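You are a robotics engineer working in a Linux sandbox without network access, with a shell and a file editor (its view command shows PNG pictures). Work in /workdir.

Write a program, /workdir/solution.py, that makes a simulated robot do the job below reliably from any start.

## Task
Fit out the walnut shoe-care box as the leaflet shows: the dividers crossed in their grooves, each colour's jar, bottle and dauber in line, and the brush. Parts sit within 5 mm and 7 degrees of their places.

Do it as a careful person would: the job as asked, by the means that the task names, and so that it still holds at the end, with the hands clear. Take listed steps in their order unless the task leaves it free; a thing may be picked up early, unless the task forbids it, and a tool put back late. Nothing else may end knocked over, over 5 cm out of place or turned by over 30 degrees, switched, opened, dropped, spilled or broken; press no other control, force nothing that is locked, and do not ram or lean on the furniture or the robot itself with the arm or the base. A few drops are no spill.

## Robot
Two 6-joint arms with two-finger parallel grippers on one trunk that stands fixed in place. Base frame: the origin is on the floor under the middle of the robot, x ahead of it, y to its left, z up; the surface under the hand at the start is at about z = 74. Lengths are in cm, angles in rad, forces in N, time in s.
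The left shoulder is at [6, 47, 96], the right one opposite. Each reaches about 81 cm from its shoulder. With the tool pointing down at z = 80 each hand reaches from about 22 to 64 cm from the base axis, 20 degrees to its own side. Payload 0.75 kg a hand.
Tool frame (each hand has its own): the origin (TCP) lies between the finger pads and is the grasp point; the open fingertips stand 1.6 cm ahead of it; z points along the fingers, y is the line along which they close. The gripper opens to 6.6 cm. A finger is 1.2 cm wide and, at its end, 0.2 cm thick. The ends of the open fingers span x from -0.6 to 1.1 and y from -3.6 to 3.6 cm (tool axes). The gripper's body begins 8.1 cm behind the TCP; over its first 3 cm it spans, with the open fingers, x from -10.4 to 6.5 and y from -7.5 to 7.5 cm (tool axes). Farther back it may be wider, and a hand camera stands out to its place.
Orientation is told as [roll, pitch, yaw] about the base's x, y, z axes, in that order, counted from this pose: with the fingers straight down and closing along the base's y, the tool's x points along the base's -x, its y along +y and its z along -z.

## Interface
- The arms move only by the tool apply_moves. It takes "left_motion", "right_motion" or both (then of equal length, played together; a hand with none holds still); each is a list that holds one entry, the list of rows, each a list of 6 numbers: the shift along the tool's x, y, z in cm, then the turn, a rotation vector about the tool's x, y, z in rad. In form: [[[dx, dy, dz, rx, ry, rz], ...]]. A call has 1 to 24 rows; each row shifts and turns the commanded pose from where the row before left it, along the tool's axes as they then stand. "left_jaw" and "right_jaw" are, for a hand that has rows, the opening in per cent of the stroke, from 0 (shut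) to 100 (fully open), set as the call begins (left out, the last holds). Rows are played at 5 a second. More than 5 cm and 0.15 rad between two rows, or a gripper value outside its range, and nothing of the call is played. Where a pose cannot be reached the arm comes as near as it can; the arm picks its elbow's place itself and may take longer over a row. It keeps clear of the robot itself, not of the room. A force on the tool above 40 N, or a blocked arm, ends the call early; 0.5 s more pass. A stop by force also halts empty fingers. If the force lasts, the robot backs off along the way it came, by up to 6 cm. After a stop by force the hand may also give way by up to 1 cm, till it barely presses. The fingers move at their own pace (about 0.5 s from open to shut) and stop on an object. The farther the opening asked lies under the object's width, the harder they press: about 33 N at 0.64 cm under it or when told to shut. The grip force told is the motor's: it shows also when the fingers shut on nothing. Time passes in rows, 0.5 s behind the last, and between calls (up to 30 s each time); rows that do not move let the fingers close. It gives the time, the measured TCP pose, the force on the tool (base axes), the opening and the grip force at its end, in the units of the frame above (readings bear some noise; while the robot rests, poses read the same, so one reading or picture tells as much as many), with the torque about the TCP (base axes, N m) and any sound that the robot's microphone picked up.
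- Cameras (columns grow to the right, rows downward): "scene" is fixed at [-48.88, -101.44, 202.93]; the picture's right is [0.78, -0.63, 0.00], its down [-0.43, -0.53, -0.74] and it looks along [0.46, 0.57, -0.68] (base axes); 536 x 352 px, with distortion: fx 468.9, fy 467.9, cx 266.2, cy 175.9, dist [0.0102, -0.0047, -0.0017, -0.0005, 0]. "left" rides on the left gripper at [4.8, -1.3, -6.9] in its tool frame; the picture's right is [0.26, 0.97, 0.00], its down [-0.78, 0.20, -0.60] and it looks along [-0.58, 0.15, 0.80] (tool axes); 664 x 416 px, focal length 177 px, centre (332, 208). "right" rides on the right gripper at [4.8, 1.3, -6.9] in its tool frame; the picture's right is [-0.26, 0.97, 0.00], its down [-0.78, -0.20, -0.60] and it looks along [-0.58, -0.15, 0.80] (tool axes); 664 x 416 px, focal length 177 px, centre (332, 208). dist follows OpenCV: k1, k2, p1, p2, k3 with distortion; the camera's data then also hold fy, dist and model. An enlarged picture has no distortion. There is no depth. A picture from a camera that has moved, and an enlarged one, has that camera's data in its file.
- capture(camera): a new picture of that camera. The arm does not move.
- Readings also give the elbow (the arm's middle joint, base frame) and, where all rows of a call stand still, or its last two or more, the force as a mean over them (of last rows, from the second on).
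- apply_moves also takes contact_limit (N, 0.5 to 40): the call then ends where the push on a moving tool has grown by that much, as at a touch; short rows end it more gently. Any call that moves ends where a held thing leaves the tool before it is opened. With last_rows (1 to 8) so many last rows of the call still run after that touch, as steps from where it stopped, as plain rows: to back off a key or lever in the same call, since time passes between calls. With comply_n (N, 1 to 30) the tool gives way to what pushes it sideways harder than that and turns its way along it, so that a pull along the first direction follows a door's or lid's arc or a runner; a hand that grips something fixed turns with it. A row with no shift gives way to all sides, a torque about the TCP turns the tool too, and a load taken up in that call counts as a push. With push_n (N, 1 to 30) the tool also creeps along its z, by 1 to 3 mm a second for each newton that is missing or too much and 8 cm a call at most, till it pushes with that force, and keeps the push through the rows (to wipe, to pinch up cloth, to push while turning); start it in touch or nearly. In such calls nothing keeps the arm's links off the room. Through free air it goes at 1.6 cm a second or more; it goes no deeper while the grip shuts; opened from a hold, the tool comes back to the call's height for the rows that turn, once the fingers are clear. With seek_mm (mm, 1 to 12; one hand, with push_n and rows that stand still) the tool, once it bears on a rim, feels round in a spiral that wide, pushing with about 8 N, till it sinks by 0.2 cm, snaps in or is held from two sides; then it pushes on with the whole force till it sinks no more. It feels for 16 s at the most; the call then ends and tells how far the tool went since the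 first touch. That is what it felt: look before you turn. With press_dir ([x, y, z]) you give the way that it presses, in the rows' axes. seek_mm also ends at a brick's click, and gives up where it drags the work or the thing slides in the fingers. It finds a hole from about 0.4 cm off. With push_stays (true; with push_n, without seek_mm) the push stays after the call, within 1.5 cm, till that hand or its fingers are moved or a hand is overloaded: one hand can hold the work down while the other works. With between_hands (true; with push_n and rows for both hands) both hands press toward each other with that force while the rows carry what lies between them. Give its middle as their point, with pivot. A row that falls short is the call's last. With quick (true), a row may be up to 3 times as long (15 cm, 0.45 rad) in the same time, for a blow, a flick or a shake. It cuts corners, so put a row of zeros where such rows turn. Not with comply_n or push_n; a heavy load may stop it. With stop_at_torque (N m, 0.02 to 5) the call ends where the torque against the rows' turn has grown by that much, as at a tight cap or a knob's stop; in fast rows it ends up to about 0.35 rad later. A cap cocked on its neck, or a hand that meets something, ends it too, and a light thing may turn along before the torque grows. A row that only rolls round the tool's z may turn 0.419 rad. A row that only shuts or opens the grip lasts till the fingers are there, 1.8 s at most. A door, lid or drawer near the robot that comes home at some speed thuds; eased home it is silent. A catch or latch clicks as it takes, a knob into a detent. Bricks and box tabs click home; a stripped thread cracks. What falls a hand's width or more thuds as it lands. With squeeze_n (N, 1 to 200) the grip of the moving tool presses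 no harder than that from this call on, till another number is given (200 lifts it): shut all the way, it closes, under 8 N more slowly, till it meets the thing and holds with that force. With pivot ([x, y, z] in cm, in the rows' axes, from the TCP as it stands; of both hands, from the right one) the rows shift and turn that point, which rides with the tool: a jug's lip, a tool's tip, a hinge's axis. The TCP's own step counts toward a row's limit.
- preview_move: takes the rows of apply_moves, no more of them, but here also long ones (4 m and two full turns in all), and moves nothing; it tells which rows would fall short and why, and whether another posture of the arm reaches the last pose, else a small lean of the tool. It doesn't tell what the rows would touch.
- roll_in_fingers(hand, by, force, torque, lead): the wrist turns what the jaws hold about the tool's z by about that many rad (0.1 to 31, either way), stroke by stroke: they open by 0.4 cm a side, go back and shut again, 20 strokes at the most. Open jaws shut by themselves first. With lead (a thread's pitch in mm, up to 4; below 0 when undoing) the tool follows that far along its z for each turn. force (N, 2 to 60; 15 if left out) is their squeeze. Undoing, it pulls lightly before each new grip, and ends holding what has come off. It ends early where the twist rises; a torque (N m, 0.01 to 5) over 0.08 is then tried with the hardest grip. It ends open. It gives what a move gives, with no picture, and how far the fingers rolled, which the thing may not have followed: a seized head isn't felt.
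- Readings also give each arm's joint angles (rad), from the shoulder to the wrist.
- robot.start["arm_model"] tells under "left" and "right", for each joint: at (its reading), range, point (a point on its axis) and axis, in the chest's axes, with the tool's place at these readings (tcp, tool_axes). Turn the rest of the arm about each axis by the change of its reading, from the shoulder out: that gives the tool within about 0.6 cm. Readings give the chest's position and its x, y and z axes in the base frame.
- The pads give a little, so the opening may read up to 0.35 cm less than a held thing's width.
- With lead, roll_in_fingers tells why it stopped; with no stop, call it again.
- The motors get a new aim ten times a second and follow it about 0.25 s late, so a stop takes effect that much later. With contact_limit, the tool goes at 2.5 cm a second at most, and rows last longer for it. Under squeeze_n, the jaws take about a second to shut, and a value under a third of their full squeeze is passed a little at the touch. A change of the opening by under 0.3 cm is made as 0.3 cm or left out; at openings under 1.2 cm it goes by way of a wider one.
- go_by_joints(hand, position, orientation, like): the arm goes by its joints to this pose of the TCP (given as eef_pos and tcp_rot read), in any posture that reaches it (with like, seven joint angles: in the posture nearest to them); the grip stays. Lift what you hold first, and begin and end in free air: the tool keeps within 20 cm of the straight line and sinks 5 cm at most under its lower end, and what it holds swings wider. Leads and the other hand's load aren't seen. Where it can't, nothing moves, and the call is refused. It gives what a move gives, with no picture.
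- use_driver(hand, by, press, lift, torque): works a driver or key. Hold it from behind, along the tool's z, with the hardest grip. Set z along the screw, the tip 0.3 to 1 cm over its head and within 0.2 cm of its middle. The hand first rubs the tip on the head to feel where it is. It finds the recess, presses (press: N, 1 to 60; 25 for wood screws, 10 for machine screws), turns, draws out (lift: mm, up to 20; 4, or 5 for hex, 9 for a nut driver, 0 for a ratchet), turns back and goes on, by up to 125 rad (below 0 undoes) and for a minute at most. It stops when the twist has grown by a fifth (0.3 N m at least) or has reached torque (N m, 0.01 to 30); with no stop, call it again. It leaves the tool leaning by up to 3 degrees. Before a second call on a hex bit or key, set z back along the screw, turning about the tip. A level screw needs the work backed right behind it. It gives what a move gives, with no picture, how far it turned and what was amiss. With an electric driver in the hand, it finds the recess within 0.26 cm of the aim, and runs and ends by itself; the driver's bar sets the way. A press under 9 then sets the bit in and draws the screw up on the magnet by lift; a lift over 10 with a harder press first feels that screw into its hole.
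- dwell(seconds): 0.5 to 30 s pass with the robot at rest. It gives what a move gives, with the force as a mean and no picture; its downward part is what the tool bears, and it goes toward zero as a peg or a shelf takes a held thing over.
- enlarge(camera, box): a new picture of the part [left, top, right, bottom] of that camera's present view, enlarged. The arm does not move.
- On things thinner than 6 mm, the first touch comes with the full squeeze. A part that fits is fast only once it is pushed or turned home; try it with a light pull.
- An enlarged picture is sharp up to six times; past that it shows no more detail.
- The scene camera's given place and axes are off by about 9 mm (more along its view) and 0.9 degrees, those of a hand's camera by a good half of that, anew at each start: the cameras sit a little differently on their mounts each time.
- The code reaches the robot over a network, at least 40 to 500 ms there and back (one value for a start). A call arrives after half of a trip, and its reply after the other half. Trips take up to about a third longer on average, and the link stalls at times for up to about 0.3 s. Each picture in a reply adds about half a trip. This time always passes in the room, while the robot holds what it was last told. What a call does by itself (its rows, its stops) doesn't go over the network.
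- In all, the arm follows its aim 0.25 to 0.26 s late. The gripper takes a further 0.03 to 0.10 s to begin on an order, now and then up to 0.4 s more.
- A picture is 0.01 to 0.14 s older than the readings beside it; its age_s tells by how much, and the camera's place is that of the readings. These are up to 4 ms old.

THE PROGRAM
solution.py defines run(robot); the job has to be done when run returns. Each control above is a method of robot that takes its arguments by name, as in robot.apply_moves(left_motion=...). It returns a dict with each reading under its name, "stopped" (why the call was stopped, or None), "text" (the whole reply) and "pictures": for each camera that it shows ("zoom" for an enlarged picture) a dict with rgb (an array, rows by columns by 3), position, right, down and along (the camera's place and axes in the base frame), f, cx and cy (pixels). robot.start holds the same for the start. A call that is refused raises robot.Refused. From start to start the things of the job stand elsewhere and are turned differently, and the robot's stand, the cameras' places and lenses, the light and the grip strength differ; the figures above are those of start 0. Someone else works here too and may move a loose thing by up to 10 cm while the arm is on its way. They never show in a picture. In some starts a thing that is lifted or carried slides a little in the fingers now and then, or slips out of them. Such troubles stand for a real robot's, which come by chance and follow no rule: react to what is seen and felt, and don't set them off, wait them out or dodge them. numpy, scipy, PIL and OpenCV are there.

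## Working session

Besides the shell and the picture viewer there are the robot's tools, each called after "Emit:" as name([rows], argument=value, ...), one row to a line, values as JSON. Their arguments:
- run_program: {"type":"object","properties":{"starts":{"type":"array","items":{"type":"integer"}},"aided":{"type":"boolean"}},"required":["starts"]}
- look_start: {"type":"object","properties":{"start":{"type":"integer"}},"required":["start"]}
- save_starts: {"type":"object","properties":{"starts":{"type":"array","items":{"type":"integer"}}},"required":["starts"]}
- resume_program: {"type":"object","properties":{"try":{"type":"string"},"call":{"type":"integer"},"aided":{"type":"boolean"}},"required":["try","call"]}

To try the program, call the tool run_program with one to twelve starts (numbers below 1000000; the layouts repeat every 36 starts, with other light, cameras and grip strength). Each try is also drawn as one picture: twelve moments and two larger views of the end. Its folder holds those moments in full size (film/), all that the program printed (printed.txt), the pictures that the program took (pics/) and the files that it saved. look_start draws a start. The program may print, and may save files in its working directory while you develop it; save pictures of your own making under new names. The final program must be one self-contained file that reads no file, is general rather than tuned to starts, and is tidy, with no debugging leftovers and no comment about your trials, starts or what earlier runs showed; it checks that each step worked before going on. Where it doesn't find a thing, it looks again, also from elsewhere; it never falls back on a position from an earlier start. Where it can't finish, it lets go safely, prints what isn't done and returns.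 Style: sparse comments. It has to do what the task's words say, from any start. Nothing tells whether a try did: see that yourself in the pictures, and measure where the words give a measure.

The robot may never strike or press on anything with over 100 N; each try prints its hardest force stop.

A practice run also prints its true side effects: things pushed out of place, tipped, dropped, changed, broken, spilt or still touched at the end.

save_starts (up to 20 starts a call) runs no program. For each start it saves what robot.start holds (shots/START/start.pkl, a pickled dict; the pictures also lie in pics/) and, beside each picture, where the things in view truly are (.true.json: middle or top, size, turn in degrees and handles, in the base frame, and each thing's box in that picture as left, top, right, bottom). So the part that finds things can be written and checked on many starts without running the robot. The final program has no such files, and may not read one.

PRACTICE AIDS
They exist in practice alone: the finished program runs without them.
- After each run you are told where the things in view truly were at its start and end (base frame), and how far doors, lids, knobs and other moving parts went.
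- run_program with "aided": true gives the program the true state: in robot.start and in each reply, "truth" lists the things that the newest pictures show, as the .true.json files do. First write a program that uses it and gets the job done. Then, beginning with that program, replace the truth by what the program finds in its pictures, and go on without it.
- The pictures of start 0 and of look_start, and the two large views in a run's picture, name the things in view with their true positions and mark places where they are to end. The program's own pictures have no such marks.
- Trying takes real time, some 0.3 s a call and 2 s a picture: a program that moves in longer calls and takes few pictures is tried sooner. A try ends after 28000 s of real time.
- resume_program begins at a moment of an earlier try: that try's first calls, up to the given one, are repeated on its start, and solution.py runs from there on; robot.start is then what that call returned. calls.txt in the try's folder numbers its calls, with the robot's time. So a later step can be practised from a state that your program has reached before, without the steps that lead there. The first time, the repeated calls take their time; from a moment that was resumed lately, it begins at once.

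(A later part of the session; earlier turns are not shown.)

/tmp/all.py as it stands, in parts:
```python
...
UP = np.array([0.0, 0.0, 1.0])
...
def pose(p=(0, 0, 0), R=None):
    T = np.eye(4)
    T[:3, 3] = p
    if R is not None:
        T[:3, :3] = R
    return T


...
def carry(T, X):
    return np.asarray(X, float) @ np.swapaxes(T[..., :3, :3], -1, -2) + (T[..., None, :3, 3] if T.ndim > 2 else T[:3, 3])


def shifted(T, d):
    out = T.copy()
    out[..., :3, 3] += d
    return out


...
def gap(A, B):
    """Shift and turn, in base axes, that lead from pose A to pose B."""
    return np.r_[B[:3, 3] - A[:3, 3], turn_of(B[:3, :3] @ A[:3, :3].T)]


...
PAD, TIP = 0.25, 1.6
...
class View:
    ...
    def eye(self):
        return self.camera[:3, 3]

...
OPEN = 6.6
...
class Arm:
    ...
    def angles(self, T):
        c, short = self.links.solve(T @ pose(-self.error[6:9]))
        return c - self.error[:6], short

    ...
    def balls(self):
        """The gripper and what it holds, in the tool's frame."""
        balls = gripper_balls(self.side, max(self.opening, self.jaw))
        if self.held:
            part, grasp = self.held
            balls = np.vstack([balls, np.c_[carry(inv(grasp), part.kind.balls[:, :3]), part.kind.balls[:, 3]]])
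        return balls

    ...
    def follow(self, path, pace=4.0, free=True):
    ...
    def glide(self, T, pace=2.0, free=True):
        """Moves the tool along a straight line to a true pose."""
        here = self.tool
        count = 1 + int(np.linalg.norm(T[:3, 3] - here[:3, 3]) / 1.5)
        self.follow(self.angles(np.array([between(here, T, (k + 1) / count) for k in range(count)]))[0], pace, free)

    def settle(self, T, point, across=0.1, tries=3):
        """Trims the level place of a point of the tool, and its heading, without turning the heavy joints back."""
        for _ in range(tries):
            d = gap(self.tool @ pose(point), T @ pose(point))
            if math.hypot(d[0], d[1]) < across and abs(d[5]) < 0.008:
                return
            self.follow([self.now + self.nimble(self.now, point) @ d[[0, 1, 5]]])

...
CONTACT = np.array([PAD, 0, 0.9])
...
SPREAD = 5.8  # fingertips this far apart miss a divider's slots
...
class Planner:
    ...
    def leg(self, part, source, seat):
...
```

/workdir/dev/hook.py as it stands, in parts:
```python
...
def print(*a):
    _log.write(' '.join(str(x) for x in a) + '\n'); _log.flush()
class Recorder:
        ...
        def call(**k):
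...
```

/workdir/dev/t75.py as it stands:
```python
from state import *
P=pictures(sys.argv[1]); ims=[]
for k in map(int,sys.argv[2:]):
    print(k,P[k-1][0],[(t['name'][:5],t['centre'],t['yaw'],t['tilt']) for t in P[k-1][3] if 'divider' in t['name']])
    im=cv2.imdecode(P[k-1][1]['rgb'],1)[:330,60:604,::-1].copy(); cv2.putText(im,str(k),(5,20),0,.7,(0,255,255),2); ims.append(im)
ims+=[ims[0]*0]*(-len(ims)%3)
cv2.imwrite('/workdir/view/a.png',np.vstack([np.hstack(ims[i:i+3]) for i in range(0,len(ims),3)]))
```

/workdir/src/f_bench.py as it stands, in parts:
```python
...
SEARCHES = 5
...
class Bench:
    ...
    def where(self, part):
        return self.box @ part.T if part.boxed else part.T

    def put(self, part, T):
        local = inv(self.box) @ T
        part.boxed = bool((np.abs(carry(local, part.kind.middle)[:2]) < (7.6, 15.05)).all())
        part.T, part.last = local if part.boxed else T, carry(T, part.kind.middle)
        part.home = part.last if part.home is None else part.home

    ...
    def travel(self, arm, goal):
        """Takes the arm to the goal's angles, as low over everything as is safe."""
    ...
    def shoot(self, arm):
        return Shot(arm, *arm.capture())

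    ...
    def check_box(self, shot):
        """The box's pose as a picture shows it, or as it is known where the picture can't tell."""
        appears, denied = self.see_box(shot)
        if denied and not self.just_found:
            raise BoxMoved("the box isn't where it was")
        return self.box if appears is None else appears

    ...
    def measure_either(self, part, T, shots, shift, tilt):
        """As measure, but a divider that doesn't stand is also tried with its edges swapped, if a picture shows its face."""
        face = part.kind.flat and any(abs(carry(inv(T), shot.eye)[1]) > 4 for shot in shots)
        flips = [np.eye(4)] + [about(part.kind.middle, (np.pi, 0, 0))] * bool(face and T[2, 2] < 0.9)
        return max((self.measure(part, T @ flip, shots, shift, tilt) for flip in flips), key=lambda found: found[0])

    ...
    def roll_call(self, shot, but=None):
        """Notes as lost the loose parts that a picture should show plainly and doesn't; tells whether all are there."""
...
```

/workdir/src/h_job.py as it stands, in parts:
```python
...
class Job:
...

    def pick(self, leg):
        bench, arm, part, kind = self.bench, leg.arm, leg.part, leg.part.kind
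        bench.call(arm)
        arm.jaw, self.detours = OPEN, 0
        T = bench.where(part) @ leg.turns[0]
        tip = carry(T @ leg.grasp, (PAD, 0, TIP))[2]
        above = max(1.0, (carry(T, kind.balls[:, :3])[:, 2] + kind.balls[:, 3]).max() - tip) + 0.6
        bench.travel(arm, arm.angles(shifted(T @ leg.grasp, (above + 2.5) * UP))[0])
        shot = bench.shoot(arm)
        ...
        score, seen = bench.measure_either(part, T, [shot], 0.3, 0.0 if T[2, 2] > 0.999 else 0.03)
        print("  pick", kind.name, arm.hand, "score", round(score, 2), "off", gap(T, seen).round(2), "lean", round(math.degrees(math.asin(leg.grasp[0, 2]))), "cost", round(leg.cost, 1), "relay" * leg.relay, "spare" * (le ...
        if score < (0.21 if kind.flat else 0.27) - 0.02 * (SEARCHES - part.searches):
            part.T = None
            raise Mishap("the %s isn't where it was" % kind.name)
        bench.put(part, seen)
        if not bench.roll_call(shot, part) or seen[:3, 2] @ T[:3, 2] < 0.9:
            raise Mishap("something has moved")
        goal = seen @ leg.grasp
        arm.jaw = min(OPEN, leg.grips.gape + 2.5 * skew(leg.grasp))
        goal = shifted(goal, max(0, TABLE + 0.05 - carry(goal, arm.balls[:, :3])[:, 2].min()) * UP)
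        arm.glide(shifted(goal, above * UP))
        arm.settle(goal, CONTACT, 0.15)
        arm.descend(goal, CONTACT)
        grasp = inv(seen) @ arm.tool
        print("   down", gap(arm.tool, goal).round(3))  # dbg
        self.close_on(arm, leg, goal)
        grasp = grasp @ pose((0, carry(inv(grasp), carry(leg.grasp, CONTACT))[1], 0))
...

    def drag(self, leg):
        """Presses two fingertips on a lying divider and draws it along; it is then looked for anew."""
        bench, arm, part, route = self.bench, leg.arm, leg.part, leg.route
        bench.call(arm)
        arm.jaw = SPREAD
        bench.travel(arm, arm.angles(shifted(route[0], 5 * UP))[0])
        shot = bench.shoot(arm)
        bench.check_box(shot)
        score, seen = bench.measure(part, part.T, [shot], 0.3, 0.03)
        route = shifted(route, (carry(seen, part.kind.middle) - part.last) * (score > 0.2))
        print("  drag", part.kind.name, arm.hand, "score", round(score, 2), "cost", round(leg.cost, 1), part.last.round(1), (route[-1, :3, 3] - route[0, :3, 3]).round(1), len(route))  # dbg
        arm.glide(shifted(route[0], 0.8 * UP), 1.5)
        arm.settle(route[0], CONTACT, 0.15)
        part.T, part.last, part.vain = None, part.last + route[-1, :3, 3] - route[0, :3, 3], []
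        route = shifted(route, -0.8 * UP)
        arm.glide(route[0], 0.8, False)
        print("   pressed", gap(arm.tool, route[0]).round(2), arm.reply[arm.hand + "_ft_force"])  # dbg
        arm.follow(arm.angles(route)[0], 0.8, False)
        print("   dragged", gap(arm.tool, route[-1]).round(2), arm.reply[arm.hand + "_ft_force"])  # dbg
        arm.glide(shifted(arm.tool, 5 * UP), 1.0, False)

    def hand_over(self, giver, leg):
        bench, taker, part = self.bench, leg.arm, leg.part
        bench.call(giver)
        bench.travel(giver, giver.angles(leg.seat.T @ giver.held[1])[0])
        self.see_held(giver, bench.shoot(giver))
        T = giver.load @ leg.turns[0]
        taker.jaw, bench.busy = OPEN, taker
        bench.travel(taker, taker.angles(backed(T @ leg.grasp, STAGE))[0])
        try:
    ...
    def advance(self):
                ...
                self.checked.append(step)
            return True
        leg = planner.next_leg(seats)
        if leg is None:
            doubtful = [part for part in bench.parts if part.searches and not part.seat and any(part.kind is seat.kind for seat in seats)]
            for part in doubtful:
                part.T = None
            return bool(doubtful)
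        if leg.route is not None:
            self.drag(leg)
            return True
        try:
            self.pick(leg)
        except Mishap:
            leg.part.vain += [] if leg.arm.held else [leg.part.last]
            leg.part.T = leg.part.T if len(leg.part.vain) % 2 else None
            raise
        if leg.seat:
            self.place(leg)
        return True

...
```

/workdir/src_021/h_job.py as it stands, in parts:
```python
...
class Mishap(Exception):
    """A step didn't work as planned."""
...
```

```bash
cd /workdir && python3 - <<'EOF'
p='src/h_job.py'; s=open(p).read()
a=s.index('    def pick(self, leg):'); b=s.index('        goal = seen @ leg.grasp\n')
s=s[:a]+'''    def confirm(self, arm, part, turned):
        """Looks at a part from close by before it is touched, and gives its pose."""
        bench, kind = self.bench, part.kind
        shot = bench.shoot(arm)
        bench.check_box(shot)
        T = bench.where(part) @ turned
        score, seen = bench.measure_either(part, T, [shot], 0.3, 0.0 if T[2, 2] > 0.999 else 0.03)
        print("  confirm", kind.name, arm.hand, "score", round(score, 2), "off", gap(T, seen).round(2))  # dbg
        if score < (0.21 if kind.flat else 0.27) - 0.02 * (SEARCHES - part.searches):
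            part.T = None
            raise Mishap("the %s isn't where it was" % kind.name)
        bench.put(part, seen)
        if not bench.roll_call(shot, part) or seen[:3, 2] @ T[:3, 2] < 0.9:
            raise Mishap("something has moved")
        return seen

    def pick(self, leg):
        bench, arm, part, kind = self.bench, leg.arm, leg.part, leg.part.kind
        bench.call(arm)
        arm.jaw, self.detours = OPEN, 0
        T = bench.where(part) @ leg.turns[0]
        tip = carry(T @ leg.grasp, (PAD, 0, TIP))[2]
        above = max(1.0, (carry(T, kind.balls[:, :3])[:, 2] + kind.balls[:, 3]).max() - tip) + 0.6
        bench.travel(arm, arm.angles(shifted(T @ leg.grasp, (above + 2.5) * UP))[0])
        print("  pick", kind.name, arm.hand, "lean", round(math.degrees(math.asin(leg.grasp[0, 2]))), "cost", round(leg.cost, 1), "relay" * leg.relay, "spare" * (leg.seat is None))  # dbg
        seen = self.confirm(arm, part, leg.turns[0])
'''+s[b:]
a=s.index('    def drag(self, leg):'); b=s.index('    def hand_over(self')
s=s[:a]+'''    def drag(self, leg):
        """Presses two fingertips on a lying divider and draws it along; it is then looked for anew."""
        bench, arm, part, planned = self.bench, leg.arm, leg.part, leg.part.last
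        bench.call(arm)
        arm.jaw = SPREAD
        bench.travel(arm, arm.angles(shifted(leg.route[0], 5 * UP))[0])
        self.confirm(arm, part, np.eye(4))
        route = shifted(leg.route, part.last - planned)
        print("  drag", part.kind.name, arm.hand, "cost", round(leg.cost, 1), part.last.round(1), (route[-1, :3, 3] - route[0, :3, 3]).round(1), len(route))  # dbg
        arm.glide(shifted(route[0], 0.8 * UP), 1.5)
        arm.settle(route[0], CONTACT, 0.15)
        part.T, part.last, part.vain = None, part.last + route[-1, :3, 3] - route[0, :3, 3], []
        arm.glide(shifted(route[0], -0.8 * UP), 0.8, False)
        print("   pressed", gap(arm.tool, route[0]).round(2), arm.reply[arm.hand + "_ft_force"])  # dbg
        arm.follow(arm.angles(shifted(route, -0.8 * UP))[0], 0.8, False)
        print("   dragged", gap(arm.tool, route[-1]).round(2), arm.reply[arm.hand + "_ft_force"])  # dbg
        arm.glide(shifted(arm.tool, 5 * UP), 1.0, False)

'''+s[b:]
s=s.replace('''        if leg.route is not None:
            self.drag(leg)
            return True
        try:
            self.pick(leg)
''','''        try:
            (self.pick if leg.route is None else self.drag)(leg)
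''')
open(p,'w').write(s)
EOF
grep -n "pick" dev/judge.py dev/margins.py | head; ./build.sh dev/hook.py dev/drop3.py dev/main_exp.py; cat dev/judge.py
```

```text
dev/judge.py:2:import sys,glob,re,pickle,numpy as np
dev/judge.py:13:    R=pickle.load(open(d+'/rec.pkl','rb')); last={}
dev/margins.py:2:import sys,glob,pickle,numpy as np,os
dev/margins.py:9:    R=pickle.load(open(d+'/rec.pkl','rb')); last={}
"""Summary of runs: mishaps from the log, and (aided) the truth at the end."""
import sys,glob,re,pickle,numpy as np
SEATS={'long divider':[(-1.1,2.75,2.7)],'short divider':[(-1.1,y,2.7) for y in (8.55,2.75,-3.05)],'buffing brush':[(0,-11.85,3.5)]}
for c,y in zip(('black','brown','red','blue'),(11.45,5.65,-0.15,-5.95)):
    SEATS[c+' polish jar']=[(-4,y,3.65)]; SEATS[c+' tint bottle']=[(1.8,y,5.2)]; SEATS[c+' dauber']=[(6.2,y,6.2)]
def key(d): return [int(x) for x in re.findall(r'\d+',d)]
for d in sorted(sum([glob.glob('/workdir/runs/'+a) for a in sys.argv[1:]],[]),key=key):
    L=open(d+'/log.txt').read().splitlines()
    print('==',d.split('/')[-1],'|',([""]+[l for l in L if l.strip()])[-1][:100])
    for i,l in enumerate(L):
        if re.search('MISHAP|STOP|MISSING|UNSEATED|Error',l) or (l.startswith('   find') and i>60 and not re.search(r' 1 \d',l)): print('   ',i+1,l.strip()[:130])
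    if not glob.glob(d+"/rec.pkl"): continue
    R=pickle.load(open(d+'/rec.pkl','rb')); last={}
    for n,k,r in R['calls']:
        for t in r.get('truth',[]): last[t['name']]=t
    if last:
        b=last['walnut shoe-care box']; a=np.radians(b['yaw']+90); out=[]
        for n,S in SEATS.items():
            if n in last:
                v=np.array(last[n]['centre'])-[*b['centre'][:2],74]; v=np.array([v[0]*np.cos(a)+v[1]*np.sin(a),-v[0]*np.sin(a)+v[1]*np.cos(a),v[2]])
                e=min(np.linalg.norm(v-s) for s in S); out.append((round(e,2),n,last[n]['tilt']))
        print('    worst',[(float(e),n,t) for e,n,t in sorted(out)[-2:]],'max tilt',max(t for e,n,t in out),len(out))
```

Emit:
run_program(starts=[2403,2406,2408,2409,2410,2411,2413,2415], aided=true)

```text
start 2403: the program ran to its end; ended at 1065 s after 345 calls; force stops 0; side effects: none; picture: runs/054_start2403/film.png
truly, at the start (base frame, cm): walnut shoe-care box middle [46.8, -12.8, 76.2], turned -91.0 degrees; long divider middle [33.9, -14.8, 76.5], turned -91.0 degrees; short divider middle [33.1, -35.6, 76.5], turned -2.0 degrees; short divider middle [33.0, -39.8, 76.5], turned -2.0 degrees; short divider middle [32.9, -44.0, 76.5], turned -2.0 degrees; black polish jar middle [62.1, -21.3, 76.6], turned 65.0 degrees; black tint bottle middle [42.7, 20.3, 78.2], turned -98.0 degrees; black dauber middle [59.9, -43.2, 79.8], turned -81.0 degrees; brown polish jar middle [35.4, 9.7, 76.6], turned 118.0 degrees; brown tint bottle middle [58.6, 13.9, 78.2], turned 44.0 degrees; brown dauber middle [51.7, -44.6, 79.8], turned -81.0 degrees; red polish jar middle [61.7, 4.0, 76.6], turned -56.0 degrees; red tint bottle middle [34.4, 18.8, 78.2], turned -2.0 degrees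; red dauber middle [47.5, -45.2, 79.8], turned -81.0 degrees; blue polish jar middle [26.1, -11.1, 76.6], turned -153.0 degrees; blue tint bottle middle [46.7, 9.0, 78.2], turned -15.0 degrees
truly, at the end (base frame, cm): walnut shoe-care box middle [46.7, -12.8, 76.2], turned -91.0 degrees; long divider middle [45.7, -10.0, 76.7], turned -92.0 degrees; short divider middle [35.0, -13.4, 74.9], turned 87.0 degrees; short divider middle [45.6, -15.8, 76.7], turned -1.0 degrees; short divider middle [45.7, -10.1, 76.7], turned -2.0 degrees; black polish jar middle [62.1, -21.3, 76.6], turned 65.0 degrees; black tint bottle middle [42.7, 20.3, 78.2], turned -98.0 degrees; black dauber middle [59.9, -43.2, 79.8], turned -81.0 degrees; brown polish jar middle [35.4, 9.7, 76.6], turned 118.0 degrees; brown tint bottle middle [58.6, 13.9, 78.2], turned 44.0 degrees; brown dauber middle [51.7, -44.6, 79.8], turned -81.0 degrees; red polish jar middle [61.7, 4.0, 76.6], turned -56.0 degrees; red tint bottle middle [34.4, 18.8, 78.2], turned -2.0 degrees; red dauber middle [47.5, -45.2, 79.8], turned -81.0 degrees; blue polish jar middle [26.1, -11.1, 76.6], turned -153.0 degrees; blue tint bottle middle [46.7, 9.0, 78.2], turned -15.0 degrees

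start 2406: the program ran to its end; ended at 888 s after 318 calls; force stops 0; side effects: none; picture: runs/054_start2406/film.png
truly, at the start (base frame, cm): walnut shoe-care box middle [41.9, -12.5, 76.2], turned -89.0 degrees; long divider middle [26.4, -14.8, 76.5], turned -91.0 degrees; short divider middle [36.3, -32.9, 76.5], turned -26.0 degrees; short divider middle [34.5, -36.7, 76.5], turned -26.0 degrees; short divider middle [32.6, -40.5, 76.5], turned -26.0 degrees; black polish jar middle [47.2, 11.1, 76.6], turned -132.0 degrees; black tint bottle middle [55.2, -2.4, 78.2], turned -87.0 degrees; black dauber middle [60.9, -39.2, 79.8], turned -65.0 degrees; brown polish jar middle [24.6, 3.4, 76.6], turned -22.0 degrees; brown tint bottle middle [55.4, 13.5, 78.2], turned -40.0 degrees; brown dauber middle [53.3, -42.8, 79.8], turned -65.0 degrees; red polish jar middle [55.3, 5.4, 76.6], turned -50.0 degrees; red tint bottle middle [28.9, 14.3, 78.2], turned 179.0 degrees; red dauber middle [49.5, -44.6, 79.8], turned -65.0 degrees; blue polish jar middle [36.8, 10.0, 76.6], turned -67.0 degrees; blue tint bottle middle [60.7, -16.5, 78.2], turned 81.0 degrees
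truly, at the end (base frame, cm): walnut shoe-care box middle [43.6, -7.5, 76.2], turned -89.0 degrees; long divider middle [42.4, -4.8, 76.7], turned 91.0 degrees; short divider middle [41.8, -26.5, 75.8], turned -6.0 degrees; short divider middle [42.6, -10.6, 76.7], turned 1.0 degrees; short divider middle [42.4, -4.9, 76.7], turned 1.0 degrees; black polish jar middle [47.2, 11.1, 76.6], turned -132.0 degrees; black tint bottle middle [55.2, -2.4, 78.2], turned -87.0 degrees; black dauber middle [60.9, -39.2, 79.8], turned -65.0 degrees; brown polish jar middle [24.6, 3.4, 76.6], turned -22.0 degrees; brown tint bottle middle [55.4, 13.5, 78.2], turned -40.0 degrees; brown dauber middle [53.3, -42.8, 79.8], turned -65.0 degrees; red polish jar middle [55.3, 5.4, 76.6], turned -50.0 degrees; red tint bottle middle [28.9, 14.3, 78.2], turned 179.0 degrees; red dauber middle [49.5, -44.6, 79.8], turned -65.0 degrees; blue polish jar middle [36.8, 10.0, 76.6], turned -67.0 degrees; blue tint bottle middle [60.7, -16.5, 78.2], turned 81.0 degrees

start 2408: the program ran to its end; ended at 674 s after 274 calls; force stops 0; side effects: none; picture: runs/054_start2408/film.png
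truly, at the start (base frame, cm): walnut shoe-care box middle [48.0, -3.1, 76.2], turned -90.0 degrees; long divider middle [34.7, -2.9, 76.5], turned -81.0 degrees; short divider middle [34.0, -21.5, 76.5], turned 0.0 degrees; short divider middle [34.0, -25.7, 76.5], turned 0.0 degrees; short divider middle [34.0, -29.9, 76.5], turned 0.0 degrees; black polish jar middle [68.5, 29.8, 76.6], turned 32.0 degrees; black tint bottle middle [42.6, 25.2, 78.2], turned 11.0 degrees; black dauber middle [58.2, -35.3, 79.8], turned -95.0 degrees; brown polish jar middle [31.9, 18.6, 76.6], turned 169.0 degrees; brown tint bottle middle [63.5, 5.5, 78.2], turned 56.0 degrees; brown dauber middle [49.8, -34.6, 79.8], turned -95.0 degrees; red polish jar middle [60.6, 14.2, 76.6], turned 116.0 degrees; red tint bottle middle [26.8, 29.5, 78.2], turned -174.0 degrees; red dauber middle [45.6, -34.2, 79.8], turned -95.0 degrees; blue polish jar middle [42.5, 16.8, 76.6], turned -64.0 degrees; blue tint bottle middle [52.9, 27.7, 78.2], turned 26.0 degrees
truly, at the end (base frame, cm): walnut shoe-care box middle [48.0, -3.0, 76.2], turned -90.0 degrees; long divider middle [46.9, -0.3, 76.7], turned -90.0 degrees; short divider middle [46.9, 5.6, 76.7], turned 180.0 degrees; short divider middle [47.0, -6.0, 76.7], turned 0.0 degrees; short divider middle [47.0, -0.3, 76.7], turned 180.0 degrees; black tint bottle middle [43.1, 25.1, 78.2], turned 12.0 degrees; black dauber middle [58.2, -35.3, 79.8], turned -95.0 degrees; brown polish jar middle [29.5, 28.7, 76.6], turned 167.0 degrees; brown dauber middle [49.8, -34.6, 79.8], turned -95.0 degrees; red tint bottle middle [25.1, 30.2, 78.2], turned -176.0 degrees; red dauber middle [45.6, -34.2, 79.8], turned -95.0 degrees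; blue polish jar middle [42.5, 16.8, 76.6], turned -64.0 degrees; blue tint bottle middle [52.9, 27.7, 78.2], turned 26.0 degrees; blue dauber middle [54.0, -35.0, 79.8], turned -95.0 degrees; buffing brush middle [53.1, -25.5, 76.5], turned 90.0 degrees; yellow leather sample middle [37.0, -43.3, 75.8], turned -90.0 degrees

start 2409: the program ran to its end; ended at 641 s after 274 calls; force stops 0; side effects: none; picture: runs/054_start2409/film.png
truly, at the start (base frame, cm): walnut shoe-care box middle [48.9, -3.0, 76.2], turned 89.0 degrees; long divider middle [27.2, 4.0, 76.5], turned -80.0 degrees; short divider middle [28.6, -14.5, 76.5], turned 5.0 degrees; short divider middle [29.0, -18.7, 76.5], turned 5.0 degrees; short divider middle [29.4, -22.9, 76.5], turned 5.0 degrees; black polish jar middle [44.2, 24.7, 76.6], turned 171.0 degrees; black tint bottle middle [35.0, 34.6, 78.2], turned 17.0 degrees; black dauber middle [53.6, -26.1, 79.8], turned -88.0 degrees; brown polish jar middle [27.4, 20.9, 76.6], turned -122.0 degrees; brown tint bottle middle [59.9, 37.1, 78.2], turned -79.0 degrees; brown dauber middle [45.2, -26.4, 79.8], turned -88.0 degrees; red polish jar middle [52.3, 21.1, 76.6], turned 58.0 degrees; red tint bottle middle [25.6, 32.2, 78.2], turned 116.0 degrees; red dauber middle [41.0, -26.5, 79.8], turned -88.0 degrees; blue polish jar middle [35.6, 25.9, 76.6], turned -62.0 degrees; blue tint bottle middle [62.2, 28.4, 78.2], turned -59.0 degrees
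truly, at the end (base frame, cm): walnut shoe-care box middle [48.9, -3.0, 76.2], turned 89.0 degrees; long divider middle [49.9, -5.8, 76.7], turned -91.0 degrees; short divider middle [49.8, -11.5, 76.7], turned -1.0 degrees; short divider middle [50.1, 0.0, 76.7], turned -1.0 degrees; short divider middle [50.0, -5.7, 76.7], turned -1.0 degrees; black polish jar middle [44.2, 24.7, 76.6], turned 171.0 degrees; black tint bottle middle [35.0, 34.6, 78.2], turned 17.0 degrees; black dauber middle [53.6, -26.1, 79.8], turned -88.0 degrees; brown tint bottle middle [59.9, 37.1, 78.2], turned -79.0 degrees; brown dauber middle [45.2, -26.4, 79.8], turned -88.0 degrees; red polish jar middle [52.3, 21.1, 76.6], turned 58.0 degrees; red tint bottle middle [25.6, 32.2, 78.2], turned 116.0 degrees; red dauber middle [41.0, -26.5, 79.8], turned -88.0 degrees; blue tint bottle middle [62.2, 28.4, 78.2], turned -59.0 degrees; blue dauber middle [49.4, -26.2, 79.8], turned -88.0 degrees; buffing brush middle [69.6, -31.6, 76.5], turned 140.0 degrees

start 2410: the program ran to its end; ended at 523 s after 227 calls; force stops 0; side effects: none; picture: runs/054_start2410/film.png
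truly, at the start (base frame, cm): walnut shoe-care box middle [42.0, -8.3, 76.2], turned -88.0 degrees; long divider middle [28.8, -14.0, 76.5], turned -95.0 degrees; short divider middle [33.1, -30.6, 76.5], turned -22.0 degrees; short divider middle [31.5, -34.5, 76.5], turned -22.0 degrees; short divider middle [29.9, -38.4, 76.5], turned -22.0 degrees; black polish jar middle [58.5, -0.2, 76.6], turned 96.0 degrees; black tint bottle middle [57.8, 28.3, 78.2], turned -37.0 degrees; black dauber middle [56.1, -37.1, 79.8], turned -90.0 degrees; brown polish jar middle [27.5, 19.0, 76.6], turned 51.0 degrees; brown tint bottle middle [42.4, 25.0, 78.2], turned -141.0 degrees; brown dauber middle [47.7, -37.1, 79.8], turned -90.0 degrees; red polish jar middle [50.7, 11.4, 76.6], turned 11.0 degrees; red tint bottle middle [24.8, 34.9, 78.2], turned 117.0 degrees; red dauber middle [43.5, -37.1, 79.8], turned -90.0 degrees; blue polish jar middle [39.8, 15.2, 76.6], turned -53.0 degrees; blue tint bottle middle [62.2, 9.0, 78.2], turned 175.0 degrees
truly, at the end (base frame, cm): walnut shoe-care box middle [42.0, -8.3, 76.2], turned -88.0 degrees; long divider middle [40.8, -5.6, 76.7], turned 92.0 degrees; short divider middle [33.2, -30.1, 76.9], turned -22.0 degrees; short divider middle [41.0, -11.3, 76.7], turned 2.0 degrees; short divider middle [40.8, -5.5, 76.7], turned 2.0 degrees; black polish jar middle [58.5, -0.2, 76.6], turned 96.0 degrees; black tint bottle middle [57.8, 28.3, 78.2], turned -37.0 degrees; black dauber middle [56.1, -37.1, 79.8], turned -90.0 degrees; brown polish jar middle [27.5, 19.0, 76.6], turned 51.0 degrees; brown tint bottle middle [42.4, 25.0, 78.2], turned -141.0 degrees; brown dauber middle [47.7, -37.1, 79.8], turned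 -90.0 degrees; red polish jar middle [50.7, 11.4, 76.6], turned 11.0 degrees; red tint bottle middle [24.8, 34.9, 78.2], turned 117.0 degrees; red dauber middle [43.5, -37.1, 79.8], turned -90.0 degrees; blue polish jar middle [39.8, 15.2, 76.6], turned -53.0 degrees; blue tint bottle middle [62.2, 9.0, 78.2], turned 175.0 degrees

start 2411: the program ran to its end; ended at 1974 s after 714 calls; force stops 0; side effects: none; picture: runs/054_start2411/film.png
truly, at the start (base frame, cm): walnut shoe-care box middle [48.5, -8.2, 76.2], turned -90.0 degrees; long divider middle [33.7, -13.9, 76.5], turned -99.0 degrees; short divider middle [37.8, -30.5, 76.5], turned 1.0 degrees; short divider middle [37.9, -34.7, 76.5], turned 1.0 degrees; short divider middle [38.0, -38.9, 76.5], turned 1.0 degrees; black polish jar middle [46.9, 14.9, 76.6], turned -92.0 degrees; black tint bottle middle [28.4, 6.0, 78.2], turned -25.0 degrees; black dauber middle [64.7, -39.2, 79.8], turned -107.0 degrees; brown polish jar middle [38.0, 13.8, 76.6], turned -91.0 degrees; brown tint bottle middle [56.9, 21.5, 78.2], turned 147.0 degrees; brown dauber middle [56.6, -36.8, 79.8], turned -107.0 degrees; red polish jar middle [62.3, 10.9, 76.6], turned -55.0 degrees; red tint bottle middle [32.2, 27.1, 78.2], turned -57.0 degrees; red dauber middle [52.6, -35.6, 79.8], turned -107.0 degrees; blue polish jar middle [43.7, 25.4, 76.6], turned -131.0 degrees; blue tint bottle middle [69.6, 21.0, 78.2], turned -45.0 degrees
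truly, at the end (base frame, cm): walnut shoe-care box middle [49.1, -7.9, 76.2], turned -91.0 degrees; long divider middle [37.9, -7.6, 74.8], turned -99.0 degrees; short divider middle [37.8, -30.5, 76.5], turned 1.0 degrees; short divider middle [37.9, -34.7, 76.5], turned 1.0 degrees; short divider middle [38.0, -38.9, 76.5], turned 1.0 degrees; black polish jar middle [46.9, 14.9, 76.6], turned -92.0 degrees; black tint bottle middle [28.4, 6.0, 78.2], turned -25.0 degrees; black dauber middle [64.7, -39.2, 79.8], turned -107.0 degrees; brown polish jar middle [38.0, 13.8, 76.6], turned -91.0 degrees; brown tint bottle middle [56.9, 21.5, 78.2], turned 147.0 degrees; brown dauber middle [56.6, -36.8, 79.8], turned -107.0 degrees; red polish jar middle [62.3, 10.9, 76.6], turned -55.0 degrees; red tint bottle middle [32.2, 27.1, 78.2], turned -57.0 degrees; red dauber middle [52.6, -35.6, 79.8], turned -107.0 degrees; blue polish jar middle [43.7, 25.4, 76.6], turned -131.0 degrees; blue tint bottle middle [69.6, 21.0, 78.2], turned -45.0 degrees

start 2413: the program ran to its end; ended at 615 s after 274 calls; force stops 0; side effects: none; picture: runs/054_start2413/film.png
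truly, at the start (base frame, cm): walnut shoe-care box middle [42.5, -3.6, 76.2], turned -82.0 degrees; long divider middle [26.3, -1.4, 76.5], turned -86.0 degrees; short divider middle [31.1, -25.8, 76.5], turned 11.0 degrees; short divider middle [31.9, -29.9, 76.5], turned 11.0 degrees; short divider middle [32.7, -34.0, 76.5], turned 11.0 degrees; black polish jar middle [42.1, 17.6, 76.6], turned -109.0 degrees; black tint bottle middle [31.1, 25.7, 78.2], turned 136.0 degrees; black dauber middle [56.8, -31.3, 79.8], turned -72.0 degrees; brown polish jar middle [26.9, 15.7, 76.6], turned 118.0 degrees; brown tint bottle middle [66.6, 21.1, 78.2], turned 167.0 degrees; brown dauber middle [48.8, -33.9, 79.8], turned -72.0 degrees; red polish jar middle [56.8, 5.2, 76.6], turned -18.0 degrees; red tint bottle middle [25.2, 33.7, 78.2], turned 83.0 degrees; red dauber middle [44.8, -35.2, 79.8], turned -72.0 degrees; blue polish jar middle [51.7, 25.7, 76.6], turned -166.0 degrees; blue tint bottle middle [40.8, 28.8, 78.2], turned 119.0 degrees
truly, at the end (base frame, cm): walnut shoe-care box middle [43.0, -3.3, 76.2], turned -82.0 degrees; long divider middle [41.5, -0.7, 76.7], turned -82.0 degrees; short divider middle [40.8, 5.0, 76.7], turned -172.0 degrees; short divider middle [42.3, -6.4, 76.7], turned 8.0 degrees; short divider middle [41.5, -0.7, 76.7], turned -172.0 degrees; black polish jar middle [42.1, 17.6, 76.6], turned -109.0 degrees; black tint bottle middle [31.1, 25.7, 78.2], turned 136.0 degrees; black dauber middle [56.8, -31.3, 79.8], turned -72.0 degrees; brown polish jar middle [27.0, 15.8, 76.6], turned 119.0 degrees; brown tint bottle middle [66.6, 21.1, 78.2], turned 167.0 degrees; brown dauber middle [48.8, -33.9, 79.8], turned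 -72.0 degrees; red polish jar middle [56.8, 5.2, 76.6], turned -18.0 degrees; red tint bottle middle [25.2, 33.7, 78.2], turned 83.0 degrees; red dauber middle [44.8, -35.2, 79.8], turned -72.0 degrees; blue polish jar middle [51.7, 25.7, 76.6], turned -166.0 degrees; blue tint bottle middle [40.8, 28.8, 78.2], turned 119.0 degrees

start 2415: the program ran to its end; ended at 740 s after 296 calls; force stops 0; side effects: none; picture: runs/054_start2415/film.png
truly, at the start (base frame, cm): walnut shoe-care box middle [51.3, -3.5, 76.2], turned -94.0 degrees; long divider middle [34.4, -1.5, 76.5], turned -74.0 degrees; short divider middle [35.2, -27.1, 76.5], turned -2.0 degrees; short divider middle [35.0, -31.3, 76.5], turned -2.0 degrees; short divider middle [34.8, -35.5, 76.5], turned -2.0 degrees; black polish jar middle [63.9, 27.3, 76.6], turned -67.0 degrees; black tint bottle middle [39.3, 30.8, 78.2], turned 70.0 degrees; black dauber middle [58.1, -32.1, 79.8], turned -87.0 degrees; brown polish jar middle [31.1, 39.5, 76.6], turned 3.0 degrees; brown tint bottle middle [56.0, 25.0, 78.2], turned -87.0 degrees; brown dauber middle [49.7, -32.5, 79.8], turned -87.0 degrees; red polish jar middle [55.8, 17.8, 76.6], turned -90.0 degrees; red tint bottle middle [32.3, 19.4, 78.2], turned -157.0 degrees; red dauber middle [45.5, -32.7, 79.8], turned -87.0 degrees; blue polish jar middle [45.1, 18.1, 76.6], turned -40.0 degrees; blue tint bottle middle [46.9, 26.1, 78.2], turned -84.0 degrees
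truly, at the end (base frame, cm): walnut shoe-care box middle [51.6, -3.1, 76.2], turned -93.0 degrees; long divider middle [50.6, -0.3, 76.7], turned -93.0 degrees; short divider middle [50.9, 5.4, 76.7], turned 177.0 degrees; short divider middle [50.4, -6.1, 76.7], turned -3.0 degrees; short divider middle [50.6, -0.3, 76.7], turned 177.0 degrees; black polish jar middle [63.9, 27.3, 76.6], turned -67.0 degrees; black tint bottle middle [39.3, 30.8, 78.2], turned 70.0 degrees; black dauber middle [58.1, -32.1, 79.8], turned -87.0 degrees; brown polish jar middle [31.1, 39.5, 76.6], turned 3.0 degrees; brown tint bottle middle [56.0, 25.0, 78.2], turned -87.0 degrees; brown dauber middle [49.7, -32.5, 79.8], turned -87.0 degrees; red polish jar middle [55.8, 17.8, 76.6], turned -90.0 degrees; red tint bottle middle [32.3, 19.4, 78.2], turned -157.0 degrees; red dauber middle [45.5, -32.7, 79.8], turned -87.0 degrees; blue polish jar middle [45.1, 18.1, 76.6], turned -40.0 degrees; blue tint bottle middle [46.9, 26.1, 78.2], turned -84.0 degrees
```

```bash
cd /workdir && for s in 2403 2406 2410 2411; do echo "=== $s"; grep -E "DROP|  drag |MISHAP|spare|ABANDON|STOP|find (long|short) divider 28|true after" runs/054_start$s/log.txt | sed 's/find long divider 28/fL/;s/find short divider 28/fS/' | cut -c1-150 | uniq | head -30; done
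```

```text
=== 2403
DROP long divider 0.1 [ 35.5 -15.7  78.1]
MISHAP dropped opening 3.97 [ 36.2 -18.3  80. ]
   fL 1.87 0 [ 36.78 -15.73  75.79   0.     0.     1.  ]
DROP short divider 0.1 [ 36.  -17.   78.3]
MISHAP dropped opening 3.78 [ 36.7 -13.8  80.2]
   fS 1.22 0 [ 36.53 -17.16  74.87  -0.01   1.    -0.09]
   fS 1.2 0 [ 36.53 -17.18  74.9    0.     0.98  -0.18]
   fS 1.2 0 [ 36.53 -17.18  74.91   0.     0.98  -0.19]
   fS 1.17 0 [ 36.53 -17.18  74.91   0.     0.98  -0.18]
   fS 1.16 0 [ 36.54 -17.18  74.92   0.     0.98  -0.2 ]
  drag short divider right cost 15.8 [ 36.8 -17.1  74.8] [-3.6 16.1  0. ] 20
   true after [('long ', [45.7, -10.0, 76.7], -92.0, 0), ('short', [35.0, -13.4, 74.9], 87.0, 113), ('short', [45.6, -15.8, 76.7], -1.0, 0), ('short',
   fS 1.12 0 [46.53 -3.71 75.38  0.    1.    0.01]
   fS 1.03 0 [46.55 -3.75 75.36  0.01  1.    0.01]
   fS 0.91 0 [43.23 -7.4  79.6  -0.01 -0.13  0.99]
   fS 0.95 0 [ 43.66 -16.06  79.04  -0.01  -0.92  -0.4 ]
   fS 1.19 0 [45.89 -4.8  76.27  0.16 -0.84  0.52]
   fS 0.94 0 [30.98 -9.74 75.03 -0.1  -0.99  0.02]
   fS 0.88 0 [30.75 -9.96 76.19 -0.21 -0.73 -0.65]
   fS 0.89 0 [31.38 -9.06 77.4  -0.13  0.99  0.02]
   fS 0.81 0 [31.06 -9.92 76.4  -0.26 -0.88 -0.39]
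   fS 0.81 0 [ 43.98 -16.01  77.58   0.01  -0.75  -0.66]
   fS 1.33 0 [ 35.5  -40.69  74.3   -0.     1.    -0.01]
MISHAP the short divider isn't where it was opening 5.81 [ 36.2 -40.5  81.4]
   fS 1.35 0 [ 35.5  -40.39  75.08   0.06  -0.71  -0.71]
  drag short divider right cost 14.4 [ 35.5 -40.7  75. ] [6.2 5.7 0. ] 7
   true after [('long ', [45.7, -10.0, 76.7], -92.0, 0), ('short', [35.0, -13.4, 74.9], 87.0, 113), ('short', [45.6, -15.8, 76.7], -1.0, 0), ('short',
   fS 1.09 0 [ 35.92 -34.81  74.59   0.02  -0.89  -0.46]
   fS 1.06 0 [ 42.36 -35.11  74.58   0.04  -1.    -0.02]
   fS 0.81 0 [ 35.85 -34.8   74.31   0.02  -0.89  -0.45]
=== 2406
DROP long divider 0.1 [ 27.6 -15.7  79.4]
MISHAP dropped opening 3.98 [ 28.5 -12.5  81.4]
   fL 1.87 0 [ 29.96 -15.76  74.36   0.     0.98   0.19]
MISHAP the box isn't where it was opening 5.77 [ 30.1 -15.7  81.4]
  drag long divider right cost 16.1 [ 30.  -15.8  74.2] [0.2 6.  0. ] 7
   true after [('long ', [31.4, -9.0, 74.3], -91.0, 90), ('short', [36.3, -32.9, 76.5], -26.0, 0), ('short', [34.5, -36.7, 76.5], -26.0, 0), ('short',
   fL 2.16 0 [30.53 -9.52 74.41  0.    1.   -0.  ]
  pick long divider right lean 10 cost 15.6  spare
DROP short divider 0.1 [ 34.7 -33.9  79.2]
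MISHAP dropped opening 3.98 [ 38.1 -34.6  80.9]
   fS 0.87 0 [ 34.88 -33.71  76.5    0.     0.     1.  ]
   fS 1.61 0 [ 34.26 -34.87  75.78   0.     0.86   0.51]
MISHAP the box isn't where it was opening 0.47 [39.2 -6.  84.4]
  drag short divider right cost 14.4 [ 34.2 -35.   75.7] [-2.7  1.3  0. ] 4
   true after [('long ', [42.0, -5.5, 76.7], 91.0, 0), ('short', [34.5, -32.4, 75.8], -27.0, 62), ('short', [42.1, -11.3, 76.7], 1.0, 0), ('short', [4
   fS 1.25 0 [ 33.31 -32.92  75.23  -0.    -1.     0.03]
   fS 1.6 0 [ 33.3  -32.98  75.83   0.03   0.82   0.56]
  drag short divider right cost 14.2 [ 33.3 -32.9  75.7] [-1.8  0.9  0. ] 3
   true after [('long ', [42.0, -5.5, 76.7], 91.0, 0), ('short', [34.2, -30.8, 75.8], -27.0, 62), ('short', [42.1, -11.3, 76.7], 1.0, 0), ('short', [4
   fS 1.26 0 [ 40.36 -13.75  79.    -0.19   0.09   0.98]
   fS 1.64 0 [ 33.06 -31.41  75.79   0.04   0.81   0.58]
  drag short divider right cost 14.2 [ 33.1 -31.4  75.7] [-1.8  0.9  0. ] 3
   true after [('long ', [42.0, -5.5, 76.7], 91.0, 0), ('short', [33.7, -29.3, 75.8], -27.0, 62), ('short', [42.1, -11.3, 76.7], 1.0, 0), ('short', [4
   fS 1.72 0 [ 32.55 -29.87  75.62   0.01   0.83   0.56]
  drag short divider right cost 14.4 [ 32.6 -29.8  75.7] [7.6 1.6 0. ] 7
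   true after [('long ', [42.4, -4.8, 76.7], 91.0, 0), ('short', [41.8, -26.5, 75.8], -6.0, 62), ('short', [42.6, -10.6, 76.7], 1.0, 0), ('short', [42
   fS 1.45 0 [ 40.07 -27.88  75.71  -0.02   0.76   0.65]
=== 2410
DROP long divider 0.1 [ 31.4 -14.6  79.2]
MISHAP dropped opening 3.98 [ 32.1 -17.3  81. ]
   fL 1.56 0 [ 31.9  -15.58  74.9    0.01   0.96  -0.28]
  pick long divider right lean 20 cost 17.9  spare
MISHAP the fingers missed the long divider opening 0.0 [ 31.7 -25.5  76.8]
  pick long divider right lean 30 cost 25.1  spare
DROP short divider 0.1 [ 33.2 -30.1  79. ]
MISHAP dropped opening 3.98 [ 36.4 -30.5  80.8]
   fS 1.79 0 [ 33.17 -30.17  76.84   0.     0.45   0.89]
   fS 1.84 0 [ 33.06 -30.27  76.83   0.01   0.41   0.91]
   fS 1.74 0 [ 33.07 -30.29  76.83   0.     0.41   0.91]
   fS 1.81 0 [ 33.08 -30.29  76.8    0.     0.41   0.91]
   fS 1.71 0 [ 33.08 -30.29  76.79  -0.     0.4    0.92]
=== 2411
MISHAP the box isn't where it was opening 6.61 [ 11.4 -61.6  92.4]
DROP long divider 0.2 [38.1 -7.5 77. ]
MISHAP dropped opening 3.75 [38.5 -9.9 79.3]
   fL -0.12 0 [26.12 -7.83 74.03 -0.01  1.    0.01]
   fL -0.11 0 [33.67  3.28 76.57 -0.16 -0.65 -0.74]
   fL 0.55 0 [ 26.3  -24.58  74.31  -0.01  -0.99  -0.16]
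   fL -0.14 0 [ 35.5  -21.03  75.87  -0.2   -0.97  -0.14]
   fL 0.53 0 [56.79 -7.3  76.68  0.    0.    1.  ]
   fL 0.0 0 [ 36.82 -26.13  75.01   0.05   1.     0.02]
   fL -0.02 0 [ 36.32 -25.52  76.31   0.2   -0.74  -0.64]
   fL 0.34 0 [ 27.12 -37.61  74.25   0.    -0.97   0.26]
   fL 0.61 0 [26.6  -8.85 74.31  0.   -1.   -0.02]
   fL 0.39 0 [ 29.12 -46.35  77.55  -0.2   -0.78  -0.6 ]
   fL 0.46 0 [56.99 -7.41 76.66  0.    0.    1.  ]
   fL 0.12 0 [ 27.11 -50.29  73.57  -0.01   0.99   0.15]
   fL 0.78 0 [ 27.62 -58.52  78.14   0.15   0.98  -0.09]
   fL 0.68 0 [ 26.96 -42.03  74.29   0.02  -1.    -0.06]
MISHAP a pose is out of reach opening 6.58 [ 14.1 -42.7  97.9]
   fL 0.84 0 [ 26.93 -40.41  75.09  -0.02  -0.77  -0.64]
   fL 0.83 0 [ 25.75 -39.94  76.15   0.03  -0.12  -0.99]
MISHAP a pose is out of reach opening 6.58 [ 14.4 -42.9  97.9]
   fL 0.81 0 [ 26.96 -41.22  75.62  -0.06  -0.74  -0.67]
   fL 0.54 0 [ 26.93 -41.61  74.27  -0.01  -0.97  -0.23]
   fL 0.6 0 [ 26.82 -32.77  74.4   -0.     0.95  -0.31]
   fL 0.6 0 [ 26.82 -32.76  74.4   -0.     0.95  -0.31]
   fL 0.6 0 [ 26.82 -32.68  74.4   -0.     0.95  -0.31]
   fL 0.75 0 [37.96 -7.59 74.86  0.   -0.96  0.28]
MISHAP a pose is out of reach opening 6.58 [  9.9 -49.2  98.7]
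MISHAP a pose is out of reach opening 6.58 [  9.8 -49.2  98.7]
MISHAP a pose is out of reach opening 6.58 [ 10.2 -49.   98.7]
```

```bash
cd /workdir && grep -vE "^\s+\[call" runs/054_start2411/log.txt | cut -c1-130 | sed -n 1,75p; cd dev; python3 t75.py 054_start2411 1 2 7 8 14 18 >/dev/null
```

```text
   box fit 0.61 0.57 782 [ 0.577 -0.091 -0.259 -0.006  0.034  0.005]
   box fit 0.63 0.55 724 [-0.189 -0.667 -0.097 -0.009  0.015 -0.006]
   box fit 0.7 0.69 602 [-1.777 -0.449  0.503 -0.011 -0.003 -0.036]
   box fit 0.73 0.72 553 [-0.058  0.132 -0.018 -0.001  0.005 -0.003]
   box fit 0.65 0.64 469 [-0.184  0.23   0.098  0.003  0.003 -0.   ]
   box fit 0.74 0.7 527 [-0.103 -0.33  -0.068 -0.008  0.009 -0.002]
   box fit 0.7 0.7 553 [ 0.157 -0.041 -0.089 -0.002 -0.001 -0.   ]
   box fit 0.67 0.65 375 [ 0.11  -0.041 -0.108  0.    -0.004  0.001]
   box fit 0.65 0.64 766 [-0.004  0.054  0.068  0.    -0.    -0.001]
   box fit 0.62 0.61 713 [-0.086  0.079  0.026  0.003 -0.001  0.002]
   box fit 0.59 0.57 713 [-0.06   0.016  0.011  0.001 -0.001  0.   ]
   box fit 0.56 0.53 643 [-0.122  0.021 -0.054  0.001 -0.005  0.005]
   box fit 0.71 0.66 633 [-0.026 -0.116  0.092 -0.004 -0.     0.   ]
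   box fit 0.69 0.65 682 [ 0.009 -0.046  0.039 -0.003 -0.001  0.001]
   box fit 0.75 0.73 695 [-0.112 -0.049 -0.009 -0.004  0.007 -0.003]
   box fit 0.61 0.59 728 [-0.095  0.197 -0.203  0.005 -0.    -0.002]
   find long divider 1 1.2 0 [ 33.83 -13.77  76.55   0.     0.     1.  ]
   find short divider 1 0.79 0 [ 25.55 -56.88  76.57   0.     0.     1.  ]
   find short divider 1 0.8 0 [ 25.55 -56.9   76.57   0.     0.     1.  ]
   find short divider 1 0.8 0 [ 25.55 -56.89  76.57   0.     0.     1.  ]
   find black bottle 1 1.72 0 [28.41  6.12 78.13  0.    0.    1.  ]
   find brown bottle 1 1.63 0 [56.89 21.82 78.08  0.    0.    1.  ]
   find red bottle 1 1.59 0 [32.15 27.35 78.21  0.    0.    1.  ]
   find blue bottle 1 1.69 0 [69.65 21.39 78.03  0.    0.    1.  ]
   find black jar 1 1.63 0 [46.87 15.18 76.49  0.    0.    1.  ]
   find brown jar 1 1.73 0 [37.96 14.04 76.56  0.    0.    1.  ]
   find red jar 1 1.66 0 [62.34 11.21 76.47  0.    0.    1.  ]
   find blue jar 1 1.76 0 [43.69 25.63 76.44  0.    0.    1.  ]
   find black dauber 1 1.32 0 [ 65.04 -38.85  79.57   0.     0.     1.  ]
   find brown dauber 1 1.26 0 [ 56.95 -36.47  79.69   0.     0.     1.  ]
   find red dauber 1 1.43 0 [ 52.89 -35.3   79.72   0.     0.     1.  ]
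   find blue dauber 1 1.44 0 [ 60.98 -37.67  79.68   0.     0.     1.  ]
   find brush 1 1.59 0 [ 55.83 -28.85  76.51   0.     0.     1.  ]
   box fit 0.42 0.33 38 [ 0.036  0.008  0.036  0.    -0.001 -0.   ]
   find short divider 1 -0.01 0 [ 25.99 -57.22  76.35   0.     0.     1.  ]
   find short divider 1 -0.01 0 [ 26.03 -57.33  76.39   0.     0.     1.  ]
   box fit 0.32 0.28 778 [ 0.024 -0.674 -0.612 -0.007  0.003 -0.005]
Recovering: the box isn't where it was.
MISHAP the box isn't where it was opening 6.61 [ 11.4 -61.6  92.4]
   box fit 0.67 0.64 830 [ 0.004  0.    -0.018  0.001  0.002 -0.   ]
   box fit 0.64 0.57 751 [-0.065 -0.006 -0.025  0.002  0.004  0.001]
   box fit 0.59 0.57 766 [-0.028  0.017  0.043  0.002 -0.001  0.001]
   box fit 0.43 0.35 35 [-0.02  -0.003 -0.015 -0.    -0.     0.   ]
   find short divider 1 0.6 0 [ 25.7  -41.05  76.43   0.     0.     1.  ]
   find short divider 1 -0.0 0 [ 25.95 -56.94  76.34   0.     0.     1.  ]
   box fit 0.32 0.29 780 [ 0.046 -0.707 -0.559 -0.006  0.002 -0.006]
   find short divider 1 -0.02 0 [ 25.92 -59.    75.99   0.     0.     1.  ]
   find short divider 1 -0.09 0 [ 25.82 -48.12  76.3    0.     0.     1.  ]
   find short divider 1 0.65 0 [ 36.65 -38.83  76.3    0.     0.     1.  ]
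   find short divider 1 0.89 0 [ 38.41 -38.85  76.4    0.     0.     1.  ]
   box fit 0.5 0.41 36 [ 0.086 -0.01   0.043  0.    -0.001 -0.   ]
   find short divider 1 -0.02 0 [ 25.98 -58.94  76.35   0.     0.     1.  ]
   find short divider 1 -0.03 0 [ 26.   -59.62  76.34   0.     0.     1.  ]
   box fit 0.31 0.28 779 [-0.031 -0.691 -0.587 -0.006  0.002 -0.005]
   find short divider 1 -0.15 0 [ 40.08 -52.65  76.62   0.     0.     1.  ]
   find short divider 1 -0.15 0 [ 25.7  -42.04  76.29   0.     0.     1.  ]
   find short divider 1 0.59 0 [ 35.26 -38.87  76.33   0.     0.     1.  ]
   find short divider 1 0.0 0 [ 35.63 -38.86  76.34   0.     0.     1.  ]
   box fit 0.43 0.37 32 [-0.036 -0.029 -0.058 -0.001  0.     0.   ]
   find short divider 1 -0.02 0 [ 26.   -58.64  76.35   0.     0.     1.  ]
   find short divider 1 -0.01 0 [ 26.   -56.36  76.29   0.     0.     1.  ]
   box fit 0.32 0.29 778 [-0.021 -0.638 -0.634 -0.007  0.003 -0.005]
   find short divider 1 -0.11 0 [ 26.05 -67.68  75.86   0.     0.     1.  ]
   find short divider 1 -0.12 0 [ 25.74 -45.15  76.25   0.     0.     1.  ]
   find short divider 1 0.62 0 [ 35.04 -38.87  76.35   0.     0.     1.  ]
   find short divider 1 0.0 0 [ 34.93 -38.87  76.33   0.     0.     1.  ]
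  pick long divider right lean 8 cost 0.5  
   box fit 0.61 0.57 543 [ 0.01   0.069  0.04   0.001 -0.003  0.001]
  confirm long divider right score 0.43 off [-0.07  0.03  0.02  0.    0.   -0.  ]
   down [ 0.004  0.018  0.008  0.002 -0.002 -0.002]
   opening 0.5 [-0.074 -0.004  0.054 -0.001  0.003 -0.004]
   lifted [0.37, 0.38] 103 [-0.111 -0.005  0.05   0.004 -0.005  0.001]
DROP long divider 0.2 [38.1 -7.5 77. ]
Recovering: dropped.
MISHAP dropped opening 3.75 [38.5 -9.9 79.3]
```

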